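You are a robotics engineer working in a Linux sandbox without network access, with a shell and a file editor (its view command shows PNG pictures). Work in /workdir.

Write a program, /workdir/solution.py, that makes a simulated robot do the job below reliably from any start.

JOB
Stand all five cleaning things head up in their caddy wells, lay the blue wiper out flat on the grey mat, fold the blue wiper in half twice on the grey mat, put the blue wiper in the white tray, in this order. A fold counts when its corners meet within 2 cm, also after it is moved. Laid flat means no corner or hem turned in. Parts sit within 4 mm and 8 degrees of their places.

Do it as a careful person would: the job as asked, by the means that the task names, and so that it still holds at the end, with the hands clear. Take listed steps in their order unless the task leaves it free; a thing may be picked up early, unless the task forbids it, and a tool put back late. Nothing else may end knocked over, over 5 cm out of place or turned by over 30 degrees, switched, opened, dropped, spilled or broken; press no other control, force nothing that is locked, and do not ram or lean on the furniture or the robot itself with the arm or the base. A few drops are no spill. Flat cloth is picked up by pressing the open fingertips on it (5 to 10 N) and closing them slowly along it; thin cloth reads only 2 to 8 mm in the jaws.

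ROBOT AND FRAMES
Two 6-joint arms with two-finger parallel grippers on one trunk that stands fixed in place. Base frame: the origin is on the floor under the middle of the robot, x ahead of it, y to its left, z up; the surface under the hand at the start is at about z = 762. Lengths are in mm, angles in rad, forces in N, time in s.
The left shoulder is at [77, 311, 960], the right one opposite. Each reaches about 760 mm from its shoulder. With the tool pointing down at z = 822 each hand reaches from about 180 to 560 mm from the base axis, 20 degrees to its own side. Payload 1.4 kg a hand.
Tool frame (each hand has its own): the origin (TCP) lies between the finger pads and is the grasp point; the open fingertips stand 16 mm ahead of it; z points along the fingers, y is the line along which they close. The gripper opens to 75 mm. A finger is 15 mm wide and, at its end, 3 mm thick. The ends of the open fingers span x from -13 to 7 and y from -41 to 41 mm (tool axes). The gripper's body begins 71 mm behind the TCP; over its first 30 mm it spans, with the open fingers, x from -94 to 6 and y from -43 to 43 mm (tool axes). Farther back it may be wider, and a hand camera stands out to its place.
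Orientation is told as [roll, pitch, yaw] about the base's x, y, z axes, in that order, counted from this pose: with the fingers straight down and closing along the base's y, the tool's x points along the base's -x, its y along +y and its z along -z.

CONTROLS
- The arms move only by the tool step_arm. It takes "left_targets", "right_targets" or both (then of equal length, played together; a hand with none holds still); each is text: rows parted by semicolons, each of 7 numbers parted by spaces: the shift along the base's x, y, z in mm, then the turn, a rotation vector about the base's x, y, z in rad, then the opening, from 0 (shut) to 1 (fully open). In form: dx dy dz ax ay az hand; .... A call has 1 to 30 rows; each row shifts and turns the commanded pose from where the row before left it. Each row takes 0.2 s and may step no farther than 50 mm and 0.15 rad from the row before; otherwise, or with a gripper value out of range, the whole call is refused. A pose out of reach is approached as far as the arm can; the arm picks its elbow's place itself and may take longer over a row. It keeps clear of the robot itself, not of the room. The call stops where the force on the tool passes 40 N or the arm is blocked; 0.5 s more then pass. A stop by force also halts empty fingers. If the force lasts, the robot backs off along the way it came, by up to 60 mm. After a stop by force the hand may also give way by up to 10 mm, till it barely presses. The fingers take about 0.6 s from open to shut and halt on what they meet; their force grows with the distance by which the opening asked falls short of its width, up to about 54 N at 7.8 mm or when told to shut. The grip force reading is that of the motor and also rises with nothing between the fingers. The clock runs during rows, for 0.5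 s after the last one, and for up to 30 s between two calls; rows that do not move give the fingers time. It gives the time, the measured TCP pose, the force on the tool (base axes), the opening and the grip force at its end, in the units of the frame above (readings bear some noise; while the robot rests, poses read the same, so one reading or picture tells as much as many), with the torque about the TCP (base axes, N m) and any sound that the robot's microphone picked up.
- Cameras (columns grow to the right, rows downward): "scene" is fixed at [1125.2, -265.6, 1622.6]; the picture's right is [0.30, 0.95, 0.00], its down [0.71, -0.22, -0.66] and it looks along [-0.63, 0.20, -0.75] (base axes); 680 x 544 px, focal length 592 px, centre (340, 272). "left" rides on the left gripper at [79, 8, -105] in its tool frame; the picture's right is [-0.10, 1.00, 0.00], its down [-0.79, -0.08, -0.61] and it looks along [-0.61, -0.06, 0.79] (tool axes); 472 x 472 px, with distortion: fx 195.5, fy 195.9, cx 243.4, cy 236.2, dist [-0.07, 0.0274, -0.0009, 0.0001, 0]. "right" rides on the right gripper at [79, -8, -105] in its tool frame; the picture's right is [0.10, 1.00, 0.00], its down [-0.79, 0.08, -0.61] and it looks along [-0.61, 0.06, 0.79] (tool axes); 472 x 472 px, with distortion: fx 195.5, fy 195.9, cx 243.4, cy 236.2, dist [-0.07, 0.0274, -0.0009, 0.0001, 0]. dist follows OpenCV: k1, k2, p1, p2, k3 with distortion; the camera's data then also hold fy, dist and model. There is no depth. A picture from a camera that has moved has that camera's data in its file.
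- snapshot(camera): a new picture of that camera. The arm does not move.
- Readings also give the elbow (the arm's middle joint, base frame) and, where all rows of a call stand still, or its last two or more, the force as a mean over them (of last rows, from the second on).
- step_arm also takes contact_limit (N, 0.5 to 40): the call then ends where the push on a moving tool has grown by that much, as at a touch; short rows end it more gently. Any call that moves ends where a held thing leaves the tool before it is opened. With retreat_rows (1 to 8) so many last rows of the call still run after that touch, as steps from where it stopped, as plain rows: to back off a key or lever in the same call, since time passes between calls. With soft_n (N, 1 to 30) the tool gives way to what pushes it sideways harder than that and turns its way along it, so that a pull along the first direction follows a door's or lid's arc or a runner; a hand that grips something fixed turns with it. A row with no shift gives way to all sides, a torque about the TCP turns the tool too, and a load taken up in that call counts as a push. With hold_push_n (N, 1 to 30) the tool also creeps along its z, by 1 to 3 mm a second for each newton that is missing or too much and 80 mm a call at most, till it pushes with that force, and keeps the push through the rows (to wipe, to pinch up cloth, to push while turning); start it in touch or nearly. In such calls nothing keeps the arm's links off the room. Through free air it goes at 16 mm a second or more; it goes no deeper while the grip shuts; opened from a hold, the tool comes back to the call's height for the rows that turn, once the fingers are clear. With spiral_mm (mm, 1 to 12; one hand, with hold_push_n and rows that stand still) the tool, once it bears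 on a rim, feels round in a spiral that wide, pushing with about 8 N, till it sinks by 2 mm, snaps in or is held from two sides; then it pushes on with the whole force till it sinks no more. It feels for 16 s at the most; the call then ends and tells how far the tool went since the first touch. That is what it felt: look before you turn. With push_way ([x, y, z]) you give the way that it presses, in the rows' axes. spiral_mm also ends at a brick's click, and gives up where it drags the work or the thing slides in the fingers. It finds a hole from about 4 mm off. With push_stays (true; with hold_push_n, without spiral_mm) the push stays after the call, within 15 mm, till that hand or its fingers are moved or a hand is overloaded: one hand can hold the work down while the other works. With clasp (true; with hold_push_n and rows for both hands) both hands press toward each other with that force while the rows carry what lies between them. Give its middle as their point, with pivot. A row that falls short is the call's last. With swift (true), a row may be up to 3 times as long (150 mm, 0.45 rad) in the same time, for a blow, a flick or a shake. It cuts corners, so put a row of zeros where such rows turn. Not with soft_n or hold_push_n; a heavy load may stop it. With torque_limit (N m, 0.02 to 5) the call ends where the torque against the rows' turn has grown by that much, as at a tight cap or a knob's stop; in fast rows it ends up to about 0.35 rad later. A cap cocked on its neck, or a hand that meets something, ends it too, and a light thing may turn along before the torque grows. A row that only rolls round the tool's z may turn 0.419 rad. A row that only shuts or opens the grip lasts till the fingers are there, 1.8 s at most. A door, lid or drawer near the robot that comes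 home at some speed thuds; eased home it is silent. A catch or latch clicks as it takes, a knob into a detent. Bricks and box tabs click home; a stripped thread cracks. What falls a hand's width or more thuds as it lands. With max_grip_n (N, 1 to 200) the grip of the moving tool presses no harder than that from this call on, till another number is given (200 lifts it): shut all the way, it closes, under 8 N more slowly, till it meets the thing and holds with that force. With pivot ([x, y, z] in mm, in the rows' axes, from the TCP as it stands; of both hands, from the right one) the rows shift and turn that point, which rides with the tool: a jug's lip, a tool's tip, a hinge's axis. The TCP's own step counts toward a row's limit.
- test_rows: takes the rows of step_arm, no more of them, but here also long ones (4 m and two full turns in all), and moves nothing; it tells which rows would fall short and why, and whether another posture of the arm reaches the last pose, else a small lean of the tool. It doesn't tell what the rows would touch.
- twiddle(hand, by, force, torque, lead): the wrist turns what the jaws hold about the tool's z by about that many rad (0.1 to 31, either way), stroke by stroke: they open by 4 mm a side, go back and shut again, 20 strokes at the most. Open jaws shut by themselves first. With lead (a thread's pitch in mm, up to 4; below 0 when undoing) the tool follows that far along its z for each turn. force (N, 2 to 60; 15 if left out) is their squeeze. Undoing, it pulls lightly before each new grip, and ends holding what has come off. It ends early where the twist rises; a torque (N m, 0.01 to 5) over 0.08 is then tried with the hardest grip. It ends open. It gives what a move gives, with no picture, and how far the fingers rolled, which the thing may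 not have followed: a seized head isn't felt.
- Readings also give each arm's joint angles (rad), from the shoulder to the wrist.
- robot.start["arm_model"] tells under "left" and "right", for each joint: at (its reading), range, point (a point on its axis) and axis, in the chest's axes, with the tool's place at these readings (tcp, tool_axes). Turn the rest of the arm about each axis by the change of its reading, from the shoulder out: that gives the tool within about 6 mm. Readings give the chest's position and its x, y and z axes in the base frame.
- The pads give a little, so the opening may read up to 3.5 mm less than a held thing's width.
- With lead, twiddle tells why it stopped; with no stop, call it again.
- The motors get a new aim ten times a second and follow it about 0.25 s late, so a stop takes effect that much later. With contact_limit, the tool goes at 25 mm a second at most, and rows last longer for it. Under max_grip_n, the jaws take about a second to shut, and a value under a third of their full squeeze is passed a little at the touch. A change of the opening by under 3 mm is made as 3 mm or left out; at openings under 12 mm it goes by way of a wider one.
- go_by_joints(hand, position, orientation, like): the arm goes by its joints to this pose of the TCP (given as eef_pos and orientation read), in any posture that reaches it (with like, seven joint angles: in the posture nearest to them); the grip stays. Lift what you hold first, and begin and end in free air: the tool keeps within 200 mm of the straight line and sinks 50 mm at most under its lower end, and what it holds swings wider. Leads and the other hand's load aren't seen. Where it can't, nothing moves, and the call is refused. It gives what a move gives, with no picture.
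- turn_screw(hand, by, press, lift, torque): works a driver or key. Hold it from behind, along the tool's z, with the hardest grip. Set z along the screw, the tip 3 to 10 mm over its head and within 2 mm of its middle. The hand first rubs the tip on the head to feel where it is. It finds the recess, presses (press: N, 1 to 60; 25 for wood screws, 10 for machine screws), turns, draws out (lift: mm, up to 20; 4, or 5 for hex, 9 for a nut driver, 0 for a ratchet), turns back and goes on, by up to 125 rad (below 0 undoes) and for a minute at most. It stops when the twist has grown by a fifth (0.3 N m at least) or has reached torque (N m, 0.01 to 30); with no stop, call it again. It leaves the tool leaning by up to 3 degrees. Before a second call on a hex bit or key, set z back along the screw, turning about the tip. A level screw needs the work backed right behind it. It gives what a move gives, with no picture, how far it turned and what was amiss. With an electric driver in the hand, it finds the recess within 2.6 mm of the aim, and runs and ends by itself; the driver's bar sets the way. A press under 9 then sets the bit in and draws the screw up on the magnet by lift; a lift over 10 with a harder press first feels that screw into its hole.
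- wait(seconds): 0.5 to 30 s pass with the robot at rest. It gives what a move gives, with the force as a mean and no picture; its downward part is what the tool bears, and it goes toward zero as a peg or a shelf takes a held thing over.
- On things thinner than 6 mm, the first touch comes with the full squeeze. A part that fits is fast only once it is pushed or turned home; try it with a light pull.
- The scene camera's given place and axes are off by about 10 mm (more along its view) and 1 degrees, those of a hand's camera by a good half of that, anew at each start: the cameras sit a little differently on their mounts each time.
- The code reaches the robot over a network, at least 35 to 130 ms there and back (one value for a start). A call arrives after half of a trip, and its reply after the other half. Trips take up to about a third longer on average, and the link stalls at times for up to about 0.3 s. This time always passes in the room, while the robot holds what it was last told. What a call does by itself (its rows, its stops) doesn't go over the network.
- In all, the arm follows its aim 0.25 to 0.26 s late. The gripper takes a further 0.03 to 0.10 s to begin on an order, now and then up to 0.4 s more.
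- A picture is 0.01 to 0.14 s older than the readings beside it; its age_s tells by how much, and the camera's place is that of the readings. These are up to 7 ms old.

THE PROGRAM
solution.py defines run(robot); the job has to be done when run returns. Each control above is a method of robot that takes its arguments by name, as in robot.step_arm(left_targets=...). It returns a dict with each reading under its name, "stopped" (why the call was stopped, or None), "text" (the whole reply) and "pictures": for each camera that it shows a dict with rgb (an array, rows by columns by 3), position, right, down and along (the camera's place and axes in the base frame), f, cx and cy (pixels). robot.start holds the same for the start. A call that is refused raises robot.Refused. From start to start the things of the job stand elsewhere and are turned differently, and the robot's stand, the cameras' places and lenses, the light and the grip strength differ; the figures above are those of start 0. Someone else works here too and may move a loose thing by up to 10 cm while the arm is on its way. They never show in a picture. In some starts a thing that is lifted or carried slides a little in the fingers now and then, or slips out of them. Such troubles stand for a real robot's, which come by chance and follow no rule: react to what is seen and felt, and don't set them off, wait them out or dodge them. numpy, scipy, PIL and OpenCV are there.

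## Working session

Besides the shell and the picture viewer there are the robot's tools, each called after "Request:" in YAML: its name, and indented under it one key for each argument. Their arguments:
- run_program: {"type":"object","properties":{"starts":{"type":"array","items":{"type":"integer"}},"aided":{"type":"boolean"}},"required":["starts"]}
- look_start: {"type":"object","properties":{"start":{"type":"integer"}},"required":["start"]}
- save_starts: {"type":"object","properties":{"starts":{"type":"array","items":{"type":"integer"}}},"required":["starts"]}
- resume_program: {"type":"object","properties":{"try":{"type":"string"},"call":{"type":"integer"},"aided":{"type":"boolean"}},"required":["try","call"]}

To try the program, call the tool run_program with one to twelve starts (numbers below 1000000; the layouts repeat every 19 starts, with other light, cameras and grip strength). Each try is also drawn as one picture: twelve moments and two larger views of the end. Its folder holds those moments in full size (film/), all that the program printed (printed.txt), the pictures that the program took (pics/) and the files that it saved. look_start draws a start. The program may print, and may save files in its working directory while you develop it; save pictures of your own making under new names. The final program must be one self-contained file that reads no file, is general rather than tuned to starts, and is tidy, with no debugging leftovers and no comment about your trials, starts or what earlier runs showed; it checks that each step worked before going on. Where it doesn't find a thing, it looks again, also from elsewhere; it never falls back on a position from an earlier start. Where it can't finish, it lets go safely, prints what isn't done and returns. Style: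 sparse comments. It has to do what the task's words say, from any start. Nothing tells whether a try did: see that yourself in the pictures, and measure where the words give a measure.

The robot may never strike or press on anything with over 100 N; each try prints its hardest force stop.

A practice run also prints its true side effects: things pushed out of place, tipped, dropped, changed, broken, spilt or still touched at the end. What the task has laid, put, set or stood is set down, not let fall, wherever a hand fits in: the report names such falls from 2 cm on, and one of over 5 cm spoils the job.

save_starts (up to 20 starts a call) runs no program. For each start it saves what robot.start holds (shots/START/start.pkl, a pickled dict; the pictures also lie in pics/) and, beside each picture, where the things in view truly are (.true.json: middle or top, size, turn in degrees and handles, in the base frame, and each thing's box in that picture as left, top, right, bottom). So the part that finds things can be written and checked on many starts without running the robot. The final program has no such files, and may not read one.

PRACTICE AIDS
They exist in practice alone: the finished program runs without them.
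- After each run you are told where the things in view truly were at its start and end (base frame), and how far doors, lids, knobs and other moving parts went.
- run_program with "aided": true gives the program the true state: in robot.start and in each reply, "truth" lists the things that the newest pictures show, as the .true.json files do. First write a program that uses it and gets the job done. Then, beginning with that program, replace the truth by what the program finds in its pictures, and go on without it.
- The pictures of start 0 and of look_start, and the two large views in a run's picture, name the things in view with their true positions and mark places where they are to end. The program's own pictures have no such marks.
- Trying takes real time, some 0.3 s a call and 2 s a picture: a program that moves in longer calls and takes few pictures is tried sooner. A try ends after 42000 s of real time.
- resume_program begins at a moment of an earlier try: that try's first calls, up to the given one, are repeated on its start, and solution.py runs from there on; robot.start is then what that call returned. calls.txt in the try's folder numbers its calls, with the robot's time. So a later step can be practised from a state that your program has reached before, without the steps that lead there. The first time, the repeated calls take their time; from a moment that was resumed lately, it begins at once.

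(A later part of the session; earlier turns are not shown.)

```bash
cd /workdir && cat src/cloth.py
```

```text
SIDE, HOOK = 294.0, vec(440, -150, MAT_TOP + 480)
# The fingertips close along `out`; with a share of 1 only the finger on that side travels.
Pinch = namedtuple("Pinch", "point out width share force tilt", defaults=(0.0, 8.5, 0.0))


def upright(yaw):
    return tool_pose((0, 0, 0), yaw)


def yaw_of(T):
    return bearing(level(T[:3, 1])) - np.pi / 2


def easiest(arm, point, width=0, force=3):
    """The pinch that asks the least of the wrist."""
    return Pinch(point, np.cross(Z, unit(level(point - arm.chain.base))), width, 0.0, force)


class Wiper:
    """Handles the blue wiper and lays it out flat."""

    def __init__(self, rig):
        self.rig, self.left, self.right = rig, rig.left, rig.right
        self.mat = rig.mat.pose[:3, 3]
        self.sideways = dict.fromkeys((self.right, self.left), -np.pi / 2)
        self.sheet, self.holds, self.doubled, self.layered, self.way = None, {}, False, False, 0
        self.random, self.doubt = np.random.default_rng(0), 0

    def survey(self, z=MAT_TOP):
        self.rig.park()
        STATE["tag"] = "survey"  #DBG
        return self.glance(z)

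    def glance(self, z):
        self.sheet = Sheet(self.rig.look("scene"), [body for name, body in self.rig.solids.items() if name != "tray"], z)
        report(self)  #DBG
        return self.sheet

    def stances(self, arm, pinch, facing, spare=8):
        """Ways for this hand to make the pinch, best first: cost and the poses above, at and after it."""
        found = []
        yaws = bearing(pinch.out) + vec(-1, 1) * np.pi / 2
        for yaw in yaws if facing is None else yaws[np.cos(yaws - facing) > 0]:
            for lean in (0, 0.1, -0.1, 0.2, -0.2, 0.3, -0.3, 0.4, -0.4, 0.5, 0.6, 0.7):
                T = at_tip(pinch.point, rot(pinch.tilt * np.cross(Z, pinch.out)) @ tool_pose((0, 0, 0), yaw, lean, yaw)[:3, :3])
                poses = np.array([shifted(T, 65 * Z), T, shifted(T, -pinch.out * pinch.share * pinch.width / 2)])
                if (arm.reaches(poses, spare / 100).all() and arm.reaches(arm.pushing(T, -pinch.force * Z), (spare - 8) / 300)
                        and room(arm.balls(poses, pinch.width), self.rig.solids.values()).min() > spare):
                    found.append((abs(lean) + 0.1 * abs(arm.joints_for(T)[5]), poses))
        return sorted(found, key=lambda stance: stance[0])

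    def choose(self, pinches, yaws=None, spare=8):
        options = [[(cost, arm, poses) for cost, poses in self.stances(arm, pinch, (yaws or {}).get(arm), spare)] for arm, pinch in pinches.items()]
        holding = [arm.balls([arm.aim]) for arm in self.holds if arm not in pinches]
        for choice in sorted(itertools.product(*options), key=lambda choice: sum(option[0] for option in choice)):
            balls = [arm.balls(poses, 45) for _, arm, poses in choice] + holding
            if len(balls) == 1 or apart(*balls).min() > 2 * spare:
                return {arm: poses for _, arm, poses in choice}
        return None

    def approach(self, aim, arms, yaws):
        """Brings the hands over the places that aim(sheet) names, and corrects these by a look from there."""
        rig, wanted = self.rig, lambda: {arm: pinch for arm, pinch in aim(self.sheet).items() if arm in arms}
        for arm in rig.arms.values():
            if arm not in arms and arm not in self.holds:
                rig.park(arm)
        pinches = wanted()
        poses = self.choose(pinches, yaws) or self.choose(pinches, yaws, 3)
        for _ in range(3):
            if not poses:
                raise Trouble("the hands can't get at the blue wiper")
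            for arm, pinch in pinches.items():
                rig.travel(arm, poses[arm][0], pinch.width / 75)
            STATE["tag"] = "hover"  #DBG
            for arm, pinch in pinches.items():
                self.sheet.refine(rig.learn(arm), pinch.point)
            planned, pinches = pinches, wanted()
            log("refined", [pinches[arm].point - planned[arm].point for arm in pinches])  #DBG
            yaws = {arm: yaw_of(poses[arm][1]) for arm in poses}
            poses = self.choose(pinches, yaws) or self.choose(pinches, yaws, 3)
            if poses and all(norm(pinches[arm].point - planned[arm].point) < 25 for arm in pinches):
                return pinches, poses
        raise Trouble("the blue wiper isn't where it was seen")

    def bedded(self, pinch, attempt):
        """The pinch, tilted so that both fingers bear where the mat's edge runs between them, and varied with each attempt."""
        inner, outer = (int(self.on_mat([pinch.point + way * pinch.width / 2 * pinch.out])) for way in (-1, 1))
        tilt = (inner - outer) * (0.035 + 0.03 * attempt) or (0, 0.04, -0.04)[attempt]
        return pinch._replace(width=max(pinch.width, 34 + 8 * attempt), force=pinch.force + attempt, tilt=tilt)

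    def take(self, aim, yaws=None):
        arms = list(aim(self.sheet))
        for attempt in range(3):
            self.pinch(*self.approach(lambda sheet: {arm: self.bedded(pinch, attempt) for arm, pinch in aim(sheet).items()}, arms, yaws))
            arms = [arm for arm in arms if arm.gap < 0.5]
            if not arms:
                return
            for arm in arms:
                log("NOTE MISSED", arm.side, attempt, self.holds[arm][0].tilt)  #DBG
                del self.holds[arm]
        raise Trouble("the fingers don't get hold of the blue wiper")

    def lower(self, goals, height=12):
        """Comes down to just over the poses; gives how far each hand has to aim aside to get there."""
        above = {arm: shifted(goal, height * Z) for arm, goal in goals.items()}
        self.rig.move(above, 20)
        self.rig.settle(above, 2.0, 2)
        return {arm: level(tip_of(arm.aim) - tip_of(above[arm])) for arm in goals}

    def pinch(self, pinches, poses):
        """Presses the fingertips on the cloth and closes them along it, so that it rises between them."""
        rig, lags = self.rig, self.lower({arm: poses[arm][1] for arm in poses})
        # Rows without any shift would wait for the fingers.
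        pushes = {arm: [shifted(arm.pushing(T, -pinch.force * Z), lags[arm] - k % 2 * 0.2 * Z)
                        for k, T in enumerate([poses[arm][1], *between(*poses[arm][1:], 7)])] for arm, pinch in pinches.items()}
        rig.move({arm: [shifted(poses[arm][1], lags[arm]), pushes[arm][0]] for arm in poses}, 8)
        STATE["tag"] = "pressed"; [log("pressed", arm.side, arm.tip - pinches[arm].point, arm.force) for arm in poses]  #DBG
        for rows in (7, 4, 2):
            closing = {arm: np.linspace(arm.opening, 0, rows + 1)[1:] for arm in poses}
            if rig.play({arm: path[-rows:] for arm, path in pushes.items()}, closing):
                break
        self.holds.update({arm: (pinches[arm], poses[arm][2]) for arm in poses})
        rig.grip({arm: 0.0 for arm in poses}, 3 if any(arm.opening for arm in poses) else 1)
        rig.move({arm: shifted(poses[arm][2], 25 * Z) for arm in poses}, 12)
        STATE["tag"] = "lifted"; [(self.rig.look(arm.side), log("lifted", arm.side, "GAP", arm.gap)) for arm in poses]  #DBG

    def check_holds(self):
        if any(arm.gap < 0.5 for arm in self.holds):
            raise Trouble("the fingers don't hold the blue wiper")

    def route(self, goals, speed=20, square=False, starts=None):
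        return {arm: leaned(arm, path, square) for arm, path in self.rig.plan(goals, speed, starts).items()}

    def carry(self, goals, speed=20, square=False):
        paths = self.route(goals, speed, square)
        if not self.rig.allows(paths, -4):
            raise Trouble("there is no room to carry the blue wiper")
        for _ in range(3):
            finished = self.rig.play(paths)
            self.check_holds()
            if finished:
                return
            if max(norm(arm.force) for arm in paths) > 25:
                break
            done = sum(np.linalg.norm(tip_of(path) - arm.tip, axis=1) for arm, path in paths.items()).argmin()
            paths = {arm: path[done:] for arm, path in paths.items()}
        raise Trouble("the arms were stopped with the blue wiper")

    def first_allowed(self, options, square=False, margin=10):
        """The first of these lists of poses that the arms can follow."""
        for goals in options:
            if self.rig.allows(self.route(goals, 45, square, {arm: poses[0] for arm, poses in goals.items()}), margin):
                return goals
        raise Trouble("there is no room to lay the blue wiper down")

    def unpinch(self):
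        """Opens the fingers along the surface, which draws the pleat between them flat again."""
        rig, paths, openings = self.rig, {}, {}
        for arm in self.holds:
            pinch, taken = self.holds[arm]
            out = unit(level(arm.aim[:3, :3] @ taken[:3, :3].T @ pinch.out))
            down = shifted(arm.aim, (pinch.point[2] - tip_of(arm.aim)[2]) * Z)
            paths[arm] = [down] + [arm.pushing(shifted(down, out * pinch.share * pinch.width * k / 16), -4 * Z) for k in (0, 0, *range(9))]
            openings[arm] = np.r_[0, 0, 0, np.linspace(0, pinch.width / 75, 9)]
        if not rig.play(paths, openings) and max(arm.gap for arm in paths) < 15:
            rig.play(paths, openings)
        STATE["tag"] = "opened"; [rig.look(arm.side) for arm in paths]  #DBG
        self.withdraw(*paths)

    def withdraw(self, *arms):
        openings = {arm: np.maximum(arm.opening, (0, 0, 0.3, 0.6)) for arm in arms}
        self.rig.play({arm: leaned(arm, between(arm.aim, shifted(arm.aim, 60 * Z), 4)) for arm in arms}, openings)
        for arm in arms:
            del self.holds[arm]

    def let_go(self):
        """Leaves the wiper to one hand, which lays it down over the mat."""
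        rig, arms = self.rig, sorted(self.holds, key=lambda arm: (arm.gap > 0.5, -arm.sign))
        for arm in arms:
            if arm is arms[-1] and arm.gap > 0.5 and arm.tip[2] > MAT_TOP + 40:
                spots = (vec(0, -30, max(arm.tip[2] - MAT_TOP, 200)), vec(-20, 60, 60), vec(-30, 130, 12))
                with suppress(Trouble):
                    rig.play(self.route({arm: [at_tip(self.place() + spot * vec(1, arm.sign, 1), upright(0)) for spot in spots]}, 25))
            rig.grip({arm: 0.5}, 3)
            del self.holds[arm]
            with suppress(Trouble):
                rig.play(self.route({arm: shifted(arm.aim, vec(0, 30 * arm.sign, 50))}, 15))
            with suppress(Trouble):
                rig.park(arm)

    def tighten(self, expected, square=False):
        """Moves the hands apart until the cloth between them is taut; gives their distance."""
        for _ in range(14):
            way = unit(level(self.left.tip - self.right.tip))
            self.carry({arm: shifted(arm.aim, way * arm.sign * 8) for arm in self.holds}, square=square)
            span = norm(self.left.tip - self.right.tip)
            if norm(tip_of(self.left.aim) - tip_of(self.right.aim)) - span > (14 if span > expected else 26):
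                break
        log("span %.0f" % span, self.left.force, self.right.force)  #DBG
        return span

    def along_edge(self, sheet, corner, turn):
        """A pinch on the edge, a little way counter-clockwise from a corner; a narrow, light one takes the top layer alone."""
        along = unit(sheet.ring[(corner.index + 45) % len(sheet.ring)] - corner.point)
        inward = np.cross(Z, along)
        point = sheet.edge_point(corner.point + 75 * along, -inward) + (16 + 18 * abs(turn)) * inward
        return Pinch(point, rot(turn * Z) @ -along, *((34, 0.0, 6.5) if self.layered else (54,)))

    def anywhere(self, arm):
        """A pinch on the part of the wiper that is nearest to this arm."""
        spots = sorted(0.6 * self.sheet.ring[::15] + 0.4 * self.sheet.middle, key=lambda spot: norm(spot - arm.chain.base))
        for spot in spots:
            pinch = easiest(arm, spot, 40, 7)
            if self.choose({arm: pinch}):
                return {arm: pinch}
        raise Trouble(f"the {arm.side} hand can't get at the blue wiper")

    def hang_up(self):
        """Lifts the wiper high with the right hand, by its edge, so that no corner is crushed."""
        arm, side = self.right, Y + self.layered * X
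        tips = sorted(self.sheet.corners, key=lambda corner: 25 * corner.angle - corner.point @ side + self.random.normal(0, self.doubt))
        # The broad sides of the fingers face away from the heap, or they would clamp its folds.
        facing = lambda pinch: {arm: bearing(np.cross(Z, pinch.out))}

        def handy(sheet, point, leeway):
            pinch = lambda turn: self.along_edge(sheet, sheet.corner_near(point), turn)
            able = lambda turn: all(self.choose({arm: pinch(turn + more)}, facing(pinch(turn))) for more in {-leeway, leeway})
            return next(map(pinch, filter(able, (0, -0.2, 0.2, -0.4, 0.4, -0.6, -0.8))), None)

        tip, first = next(((tip, pinch) for tip in tips if (pinch := handy(self.sheet, tip.point, 0.12))), (None, None))
        judge(self, "drag", tip.point if tip else self.sheet.middle)  #DBG
        if tip:
            self.take(lambda sheet: {arm: handy(sheet, tip.point, 0) or first}, facing(first))
        else:
            nearest = self.anywhere(arm)
            self.take(lambda sheet: nearest)
        halfway = at_tip((arm.tip + HOOK) / 2 + 80 * Z, upright(wrap(yaw_of(arm.aim)) / 2))
        self.carry({arm: [shifted(arm.aim, 100 * Z), halfway, at_tip(HOOK, upright(-0.5))]}, 30)

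    def hanging(self, view, centre):
        """The hanging wiper's picture, cast on an upright plane through this point; and that plane's level axis."""
        across = unit(np.cross(centre - view.eye, Z))
        heights, runs = np.arange(MAT_TOP + 40, HOOK[2] - 40, 2.0), np.arange(-130, 131, 2.0)
        grid = level(centre) + heights[:, None, None] * Z + runs[:, None] * across
        labels, count = ndimage.label(view.evidence(grid, "wiper")[0] > 0.5)
        if not count:
            raise Trouble("the hanging wiper isn't in sight")
        return grid[labels == 1 + np.bincount(labels.ravel())[1:].argmax()], across

    def lowest(self, views, guess):
        """Where the views' rays through the wiper's lowest point meet."""
        rays = []
        for view in views:
            points = self.hanging(view, guess)[0]
            rays.append(unit(points[points[:, 2] < points[:, 2].min() + 5].mean(0) - view.eye))
        asides = [np.eye(3) - np.outer(ray, ray) for ray in rays]
        return np.linalg.solve(sum(asides) + 0.003 * np.eye(3), sum(aside @ view.eye for aside, view in zip(asides, views)) + 0.003 * guess)

    def section(self, views, point):
        """The middle, the length and the heading of the wiper's level section near this point."""
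        axes, ends = [], []
        for view in views:
            points, across = self.hanging(view, point)
            runs = (points[np.abs(points[:, 2] - point[2]) < 4] - point) @ across
            if not len(runs):
                raise Trouble("the hanging wiper isn't in sight")
< truncated lines 267-341 >
...((norm(left - right) - 165) / 45, 0, 1)
        return {self.right: Pinch(right, unit(right - left), 45, share), self.left: Pinch(left, unit(left - right), 45, share)}

    def at_hem(self, sheet, first, second):
        """Pinches on the edge between two corners, which follow each other counter-clockwise."""
        first, second = (sheet.corner_near(point).point for point in (first, second))
        along = unit(second - first)
        edges = [sheet.edge_point(point, np.cross(along, Z)) for point in (first + 31 * along, second - 31 * along)]
        return self.pair(*(edge + 11 * np.cross(Z, along) for edge in edges))

    def hems(self):
        """Pairs of corners that may be the ends of a clean hem, the likeliest first."""
        sheet, found = self.sheet, []
        for a, b in itertools.permutations(sheet.corners, 2):
            along, edge = b.point - a.point, sheet.stretch(a.index, b.index)
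            bulge = np.cross(edge - a.point, unit(along))[:, 2]
            if 230 < norm(along) < SIDE + 30 and len(edge) * sheet.CELL < 1.5 * norm(along) and abs(unit(along)[1]) > 0.4:
                cost = (abs(norm(along) - SIDE) / 40 + np.abs(np.r_[bulge[:30], bulge[-30:]]).max() / 15 + np.ptp(bulge) / 70
                        + sum(max(0, abs(corner.angle - 1.55) - 0.15) for corner in (a, b)) * 2 + 0.1 * (along[1] < 0) + 0.7 * (along[1] * self.way > 0))
                if self.doubled:
                    # The crease lies nearest, and a true corner has trailed farthest.
                    cost += (sheet.ring[:, 0].max() - max(a.point[0], b.point[0])) / 40 + 0.8 * (along[0] > 30) + 3 * (along[1] < 0)
                found.append((cost, a.point, b.point))
        return sorted(found, key=lambda hem: hem[0])

    def on_mat(self, points=None, margin=0):
        return (np.abs(apply(inv(self.rig.mat.pose), self.sheet.ring if points is None else points)[:, :2]) < MAT_HALF - margin).all()

    def nearer_first(self, point):
        return sorted(self.rig.arms.values(), key=lambda arm: -arm.sign * point[1])

    def examine(self, corners):
        """Improves the outline round these corners by a close look at each."""
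        rig = self.rig
        for corner in sorted(corners, key=lambda corner: -corner[0]):
            arm = self.nearer_first(corner)[0]
            far = corner[0] > self.sheet.middle[0]
            goals = (leaned(arm, at_tip(corner + vec(-20 if far else 75, 0, z), upright(0)))[0] for z in (60, 100, 140))
            goal = next((goal for goal in goals if room(arm.balls([goal], 75), rig.solids.values()).min() > 12), None)
            if goal is not None:
                if apart(arm.balls([goal], 75), rig.other(arm).balls([rig.other(arm).aim])).min() < 60:
                    rig.park(rig.other(arm))
                rig.travel(arm, goal, 1.0)
                STATE["tag"] = "examine"  #DBG
                self.sheet.refine(rig.learn(arm), corner, 130)

    def stance(self, pinch, arms):
        return next(((arm, stances[0][1]) for arm in arms if (stances := self.stances(arm, pinch, None))), (None, None))

    def iron(self, corner, out, reach):
        """Pins the cloth with one finger, sweeps a turned-up corner outward with the other and presses it down."""
        rig, width, tilt = self.rig, min(75, reach - 6), 0.15
        pinch = Pinch(corner - (reach - width / 2 - 9) * out, out, width, 1 + 18 / width, 4, -tilt)
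        arm, poses = self.stance(pinch, self.nearer_first(corner))
        if not arm:
            return
        _, end, begin = poses
        rig.park(rig.other(arm))
        rig.travel(arm, leaned(arm, shifted(begin, 65 * Z))[0], 0.0)
        STATE["tag"] = "hover"; rig.look(arm.side)  #DBG
        lag = self.lower({arm: begin}, 25)[arm]
        swept = shifted(end, width / 2 * tilt * Z)
        flat = at_tip(tip_of(end), rot((tilt + 0.03) * np.cross(Z, out)) @ end[:3, :3])
        pushes = [arm.pushing(T, -pinch.force * Z) for T in [begin, begin, *between(begin, swept, 8), *between(swept, flat, 3), flat, flat]]
        path = np.array([shifted(T, lag) for T in [*between(shifted(begin, 25 * Z), begin, 3), *pushes]])
        rig.play({arm: leaned(arm, path, True, 0.02)}, {arm: np.r_[[0] * 4, np.linspace(0, 1, 9), [1] * 5] * width / 75})
        STATE["tag"] = "opened"; rig.look(arm.side); log("ironed", arm.tip - tip_of(flat), arm.force)  #DBG
        rig.play(self.route({arm: shifted(arm.aim, 65 * Z)}, 15))

    def press(self, poses):
        """Sets shut fingers lightly down on the wiper."""
        for arm in poses:
            self.rig.travel(arm, poses[arm][0], 0.0)
        downs = {arm: poses[arm][1] for arm in poses}
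        lags = self.lower(downs)
        self.rig.move({arm: [shifted(T, lags[arm]), shifted(arm.pushing(T, -3 * Z), lags[arm])] for arm, T in downs.items()}, 8)

    def smooth(self, done):
        """Strokes two corners apart that lie too near each other, which draws a ripple out; gives their numbers."""
        rig, corners = self.rig, self.sheet.quad()
        spots = corners + 50 * unit(self.sheet.middle - corners)
        lacks = [(SIDE * np.sqrt(2 - (i - j) % 2) - norm(corners[i] - corners[j]), i, j)
                 for i, j in itertools.permutations(range(4), 2) if i // 2 <= j // 2 and {i, j} not in done]
        for lack, i, j in sorted(lacks, reverse=True):
            if lack > 15 and (poses := self.choose({self.right: easiest(self.right, spots[i]), self.left: easiest(self.left, spots[j])})):
                stroke = min(lack / 2 + 18, 32) * unit(spots[j] - spots[i])
                with suppress(Trouble):
                    downs = {arm: poses[arm][1] for arm in poses}
                    paths = self.route({arm: shifted(T, arm.sign * stroke) for arm, T in downs.items()}, 5, starts=downs)
                    if rig.clearance(paths, 0).min() > 5:
                        rig.park()
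                        self.press(poses)
                        STATE["tag"] = "smooth"; before = {arm: arm.tip for arm in poses}  #DBG
                        rig.play({arm: [arm.pushing(T, -4 * Z) for T in path] for arm, path in paths.items()})
                        log("NOTE smooth", i, j, round(lack), [round((arm.tip - before[arm]) @ unit(stroke)) for arm in poses], *[arm.force for arm in poses])  #DBG
                        rig.play(self.route({arm: shifted(arm.pose, 50 * Z) for arm in poses}, 12))
                        return {i, j}
        return None

    def flaws(self):
        """How far the spread wiper is from flat in size and along its hems; how blunt the corners are, which curl and which are turned in."""
        sheet = self.sheet
        corners = lambda: (sheet.misfit(SIDE, SIDE)[2], [sheet.corner_near(corner).angle for corner in sheet.quad()])
        from_afar = corners()
        self.examine(sheet.quad())
        blunt, angles = np.stack([from_afar, corners()], 1)
        size, stray, _ = sheet.misfit(SIDE, SIDE)
        log("NOTE flaws", round(size), round(stray), *blunt.round(), angles.sum(0), "true", miss_of(self))  #DBG
        # A near corner that stands up looks whole from beyond, but blunt from close by.
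        standing = (2 * blunt[1] - blunt[0]) * (1, 0, 0, 1)
        turned = (angles.sum(0) > 4.1) & (blunt.min(0) > 7) | (blunt.min(0) > 13) | (standing > 12)
        return size, stray, blunt.max(0), turned | (standing > 8.5) | (blunt.max(0) >= 10) & (blunt.min(0) >= 5), turned

    def across(self, sheet, share):
        """Pinches on the left and right hems, this share of the way from the near corners to the far ones."""
        corners, pinches = sheet.quad(), {}
        for arm, near, far in ((self.right, *corners[:2]), (self.left, *corners[:1:-1])):
            along = unit(far - near)
            out = arm.sign * np.cross(Z, along)
            point = sheet.edge_point(near + share * (far - near), out) - (16 - 4 * arm.sign) * out
            pinches[arm] = Pinch(point, heading(max(bearing(along), bearing(point - arm.chain.base) - 0.45)), 42)
        return pinches

    def abreast(self, yaws, spots, span, lean=0.3):
        """Poses with the hands to the left and right of these spots, tilted ahead as they near the level z = 0."""
        tilts = [np.interp(spot[2], (30, 120), (0.7, 0)) for spot in spots]
        leans = {self.right: 0.3, self.left: lean} if yaws is self.sideways else dict.fromkeys(yaws, 0)
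        return {arm: [at_tip(spot + arm.sign * span / 2 * Y, rot(-tilt * Y) @ tool_pose((0, 0, 0), yaw, leans[arm], -arm.sign * np.pi / 2)[:3, :3])
                      for spot, tilt in zip(spots, tilts)] for arm, yaw in yaws.items()}

    def lay_doubled(self, yaws, drop, ends=None):
        """Draws the hanging wiper taut and lays it down toward the robot, doubled along the line between the hands."""
        def lay(lean, drag, end):
            steps = ((drop + drag, drop + 7), (drop + drag - 80, drop - 21), (drag - 35, 40), (drag - 70, 20), (0, 8))
            spots = np.array([vec(back, 0, z) for back, z in steps])
            if slanting:
                # A corner hangs beyond each hand: the left one is trailed out sideways, the right one is kept off the mat.
                spots += [(0, 20, 0), (0, 20, 0), (0, 20, 25), (0, -5, 15), (0, -40, 3)]
            paths = self.abreast(yaws, spots, span, lean)
            paths[self.right] = [shifted(T, slanting * z * Z) for T, z in zip(paths[self.right], (0, 0, 25, 40, 52))]
            return {arm: end @ [*path, shifted(path[-1], vec(0, 45 * arm.sign, 7))] for arm, path in paths.items()}

        slanting, span = yaws is not self.sideways, self.tighten(SIDE - 34) + 5
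        STATE["tag"] = "hang"; self.rig.look("scene")  #DBG
        if ends is None:
            x, y = max(self.mat[0] - 170, 315), min(self.place()[1], self.mat[1] - np.clip(self.mat[1] / 2, -12, 42))
            ends = [pose((x + dx, y + dy, MAT_TOP)) for dx in (0, 15, 30, 50) for dy in (0, 15, -10, 30, -30, 55, -55)]
        paths = self.first_allowed((lay(lean, drag, end) for drag in (110, 95, 80, 60) for end in ends for lean in (0.3, 0.05)), False, 4)
        self.carry({arm: path[:-1] for arm, path in paths.items()}, 18)
        STATE["tag"] = "down"; self.rig.look("scene")  #DBG

    def slip_off(self, *arms):
        """Draws the fingers sideways off the crease."""
        left = unit(level(self.left.tip - self.right.tip))
        paths = self.route({arm: [arm.aim, shifted(arm.aim, 45 * arm.sign * left + 7 * Z)] for arm in arms}, 8)
        self.rig.play(paths, {arm: max(0.2, arm.opening) for arm in arms})
        self.withdraw(*arms)
        self.doubled, self.way = not self.holds, 0

    def lift_ridge(self, share):
        self.take(lambda sheet: self.across(sheet, share), self.sideways)
        x, y, _ = (self.left.tip + self.right.tip) / 2
        middle = vec(x, min(y, 45), MAT_TOP + share * SIDE + 10)
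        self.carry(self.abreast(self.sideways, [middle], norm(self.left.tip - self.right.tip)))

    def lay_slanting(self):
        """Doubles the wiper along a line beside its diagonal, which leaves one whole hem bare."""
        left, right = self.left, self.right
        yaws = {right: -1.2, left: -np.pi / 2}
        self.hang_up()
        self.offer()
        self.carry(self.abreast(yaws, [vec(440, self.mat[1] / 2 - 20, MAT_TOP + 290)], norm(left.tip - right.tip) - 20))
        self.lay_doubled(yaws, 243)
        self.rig.grip({right: 0.5}, 4)
        self.slip_off(right, left)

    def lay_square(self, limit):
        """Lays the wiper out by its best hem, if there is one that the hands can get at."""
        log("NOTE hems", [round(float(h[0]), 1) for h in self.hems()[:3]])  #DBG
        yaws = {self.right: 0.0, self.left: 0.0}
        for cost, first, second in self.hems():
            if cost < limit and self.choose(self.at_hem(self.sheet, first, second), yaws):
                judge(self, "hem", first, second)  #DBG
                self.take(lambda sheet: self.at_hem(sheet, first, second), yaws)
                self.doubled, self.way = False, np.sign(second[1] - first[1])
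                self.lay(self.way, yaws)
                self.unpinch()
                return True
        return False

    def tidy(self):
        """Strokes out ripples and irons curled corners; tells whether the wiper then lies flat, and whether a corner stays turned in."""
        stroked, ironed = [], False
        while True:
            size, stray, blunt, curled, turned = self.flaws()
            if len(stroked) < 3 and (pair := self.smooth(stroked)):
                stroked.append(pair)
            elif curled.any() and size < 24 and not ironed:
                ironed = True
                for corner, depth in zip(self.sheet.quad()[curled], blunt[curled]):
                    with suppress(Trouble):
                        self.iron(corner, unit(corner - self.sheet.middle), np.clip(2 * depth + 15, 52, 81))
            else:
                return size < 18 and stray < 9 and not turned.any() and self.on_mat(), turned.any() and max(size, stray) < 24
            self.survey()

    def turn_over(self):
        """Brings the underside up, so that what was tucked under can be ironed."""
        self.lift_ridge(0.69)
        self.lay_doubled(self.sideways, 0.69 * SIDE - 21)
        self.slip_off(self.right, self.left)
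        self.survey()
        corners = self.sheet.quad()
        self.examine(corners[1:3])
        for k, blunt in zip((1, 2), self.sheet.misfit(SIDE, 0.69 * SIDE)[2][1:3]):
            log("NOTE turned", k, round(blunt))  #DBG
            if blunt > 9:
                out = unit(unit(corners[k] - corners[k - 1]) + unit(corners[k] - corners[k + 1]))
                self.iron(corners[k], out, np.clip(2 * blunt + 15, 52, 81))
        self.survey()
        self.lay_square(6)

    def spread(self):
        lays = self.doubt = 0
        for left in range(40, -1, -1):
            late()  #DBG
            try:
                sheet = self.survey()
                checkpoint(self.rig, "spread", doubled=self.doubled, layered=self.layered, stage=0)  #DBG
                flat, turned = self.tidy() if max(sheet.misfit(SIDE, SIDE)[:2]) < 40 else (False, False)
                if flat:
                    return
                if not left:
                    break
                lays += 1
                if lays < 6 and turned and self.choose(self.across(self.sheet, 0.69), self.sideways):
                    self.turn_over()
                elif lays > 4 or sheet.area < (0.4 if self.doubled else 0.75) * SIDE ** 2 or not self.lay_square(2.6):
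                    lays = 0
                    self.lay_slanting()
            except Trouble as trouble:  #DBG
                log("TROUBLE", trouble, why())  #DBG
                """  #DBG
            except Trouble:
                """  #DBG
                self.doubled &= not self.holds
                self.let_go()
            self.doubt = 40
        raise Trouble("the blue wiper could not be laid flat")
```

```bash
cd /workdir && cat src/sheet.py
```

```text
def crossing(first, second):
    """Where two level lines, each a point and a direction, meet."""
    (p, u), (q, v) = first, second
    sine = np.cross(u, v)[2]
    return p + u * np.cross(q - p, v)[2] / (sine if abs(sine) > 1e-3 else 1e-3)


def line_through(points):
    ux, uy, x, y = cv2.fitLine(np.float32(points[:, :2]), cv2.DIST_HUBER, 2.0, 0.01, 0.01).ravel()
    return vec(x, y, MAT_TOP), vec(ux, uy, 0)


Corner = namedtuple("Corner", "index point inward angle")


class Sheet:
    """The wiper's outline as seen from above, pieced together from pictures."""

    CELL = 2.0
    GRID = np.stack(np.meshgrid(np.arange(140, 900, CELL), np.arange(-720, 520, CELL), [MAT_TOP], indexing="ij"), -1)[:, :, 0]

    def __init__(self, view, solids=(), z=MAT_TOP):
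        self.z = z
        self.blue = view.evidence(self.GRID + (z + 1.5 - MAT_TOP) * Z, "wiper")[0]
        for solid in solids:
            self.blue[solid.gap(self.GRID + 5 * Z) < 5] = 0
        self.trace()

    def refine(self, view, centre, radius=90):
        """Takes a part of the outline from a closer picture; what stands up is cut back by both pictures."""
        near = np.linalg.norm((self.GRID - centre)[..., :2], axis=-1) < radius
        blue, shown = view.evidence(self.GRID[near] + (self.z + 1.5 - MAT_TOP) * Z, "wiper")
        if shown[self.blue[near] > 0.5].any() and blue[shown & (self.blue[near] > 0.5)].mean() < 0.4:
            raise Trouble("the blue wiper isn't where it was seen")
        self.blue[near] = np.where(shown, np.minimum(blue, ndimage.maximum_filter(self.blue, 9)[near]), self.blue[near])
        self.trace()

    def trace(self):
        mask = cv2.morphologyEx(np.uint8(self.blue > 0.55), cv2.MORPH_OPEN, np.ones((2, 2), np.uint8), anchor=(0, 0))
        mask = np.roll(mask, (1, 1), (0, 1))
        contour = max(cv2.findContours(mask, cv2.RETR_EXTERNAL, cv2.CHAIN_APPROX_NONE)[0], key=cv2.contourArea, default=None)
        if contour is None or cv2.contourArea(contour) * self.CELL ** 2 < 4000:
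            raise Trouble("the blue wiper isn't in sight")
        ring = ndimage.gaussian_filter1d(self.GRID[contour[:, 0, 1], contour[:, 0, 0]], 1.0, axis=0, mode="wrap")
        twice = np.cross(ring, np.roll(ring, -1, 0))[:, 2].sum()
        ring = np.concatenate([ring, ring[:1]])[::1 if twice > 0 else -1]
        run = np.r_[0, np.cumsum(np.linalg.norm(np.diff(ring, axis=0), axis=1))]
        self.ring = np.stack([np.interp(np.arange(0, run[-1], self.CELL), run, ring[:, k]) for k in range(3)], 1)
        self.area = abs(twice) / 2 + run[-1] * self.CELL / 2
        self.box = np.c_[cv2.boxPoints(cv2.minAreaRect(np.float32(self.ring[:, :2]))), np.full(4, MAT_TOP)]
        self.middle = self.box.mean(0)
        self.corners = self.find_corners()

    def stretch(self, first, last):
        return self.ring[np.arange(first, first + (last - first) % len(self.ring) + 1) % len(self.ring)]

    def find_corners(self):
        before, after = (unit(np.roll(self.ring, k, 0) - self.ring) for k in (12, -12))
        angles = np.arctan2(np.cross(after, before)[:, 2], (after * before).sum(1)) % (2 * np.pi)
        corners = []
        for k in np.flatnonzero((angles == ndimage.minimum_filter1d(angles, 21, mode="wrap")) & (angles < 2.5)):
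            point = crossing(line_through(self.stretch(k - 14, k - 3)), line_through(self.stretch(k + 3, k + 14)))
            corners.append(Corner(k, point if norm(point - self.ring[k]) < 7 else self.ring[k], unit(before[k] + after[k]), angles[k]))
        return corners

    def corner_near(self, point):
        return min(self.corners, key=lambda corner: norm(corner.point - point) + 15 * corner.angle)

    def edge_point(self, point, out):
        """The outermost place of the outline on a line through the point."""
        aside = np.abs(np.cross(self.ring - point, out)[:, 2])
        reach = ((self.ring - point) @ out)[aside < max(6, aside.min() + 1)]
        return point + out * np.median(reach[reach > reach.max() - 8])

    def quad(self):
        """The corners at which the outline's sides would meet: near right, far right, far left, near left."""
        corners = self.box[np.argsort([bearing(corner - self.middle) for corner in self.box])]
        for reach in (40, 20):
            lines = []
            for a, b in zip(corners, np.roll(corners, -1, 0)):
                along, across = (self.ring - a) @ (b - a) / norm(b - a) ** 2, np.cross(self.ring - a, unit(b - a))[:, 2]
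                side = self.ring[(np.abs(along - 0.5) < 0.42) & (np.abs(across) < reach)]
                lines.append(line_through(side) if len(side) > 20 else (a, unit(b - a)))
            corners = np.array([crossing(lines[k - 1], lines[k]) for k in range(4)])
        return corners

    def misfit(self, length, width):
        """By how many mm the outline departs from a rectangle: in its sides' lengths, in their course, and at each corner."""
        corners = self.quad()
        ends = np.roll(corners, -1, 0)
        sides = np.linalg.norm(ends - corners, axis=1)
        size = min(np.abs(sides - np.tile(pair, 2)).max() for pair in ((length, width), (width, length)))
        gaps = np.linalg.norm(self.ring[:, None] - corners, axis=2)
        strays = np.abs([np.cross(self.ring - a, unit(b - a))[:, 2] for a, b in zip(corners, ends)]).min(0)
        return float(size), float(strays[gaps.min(1) > 30].max()), gaps.min(0)
```

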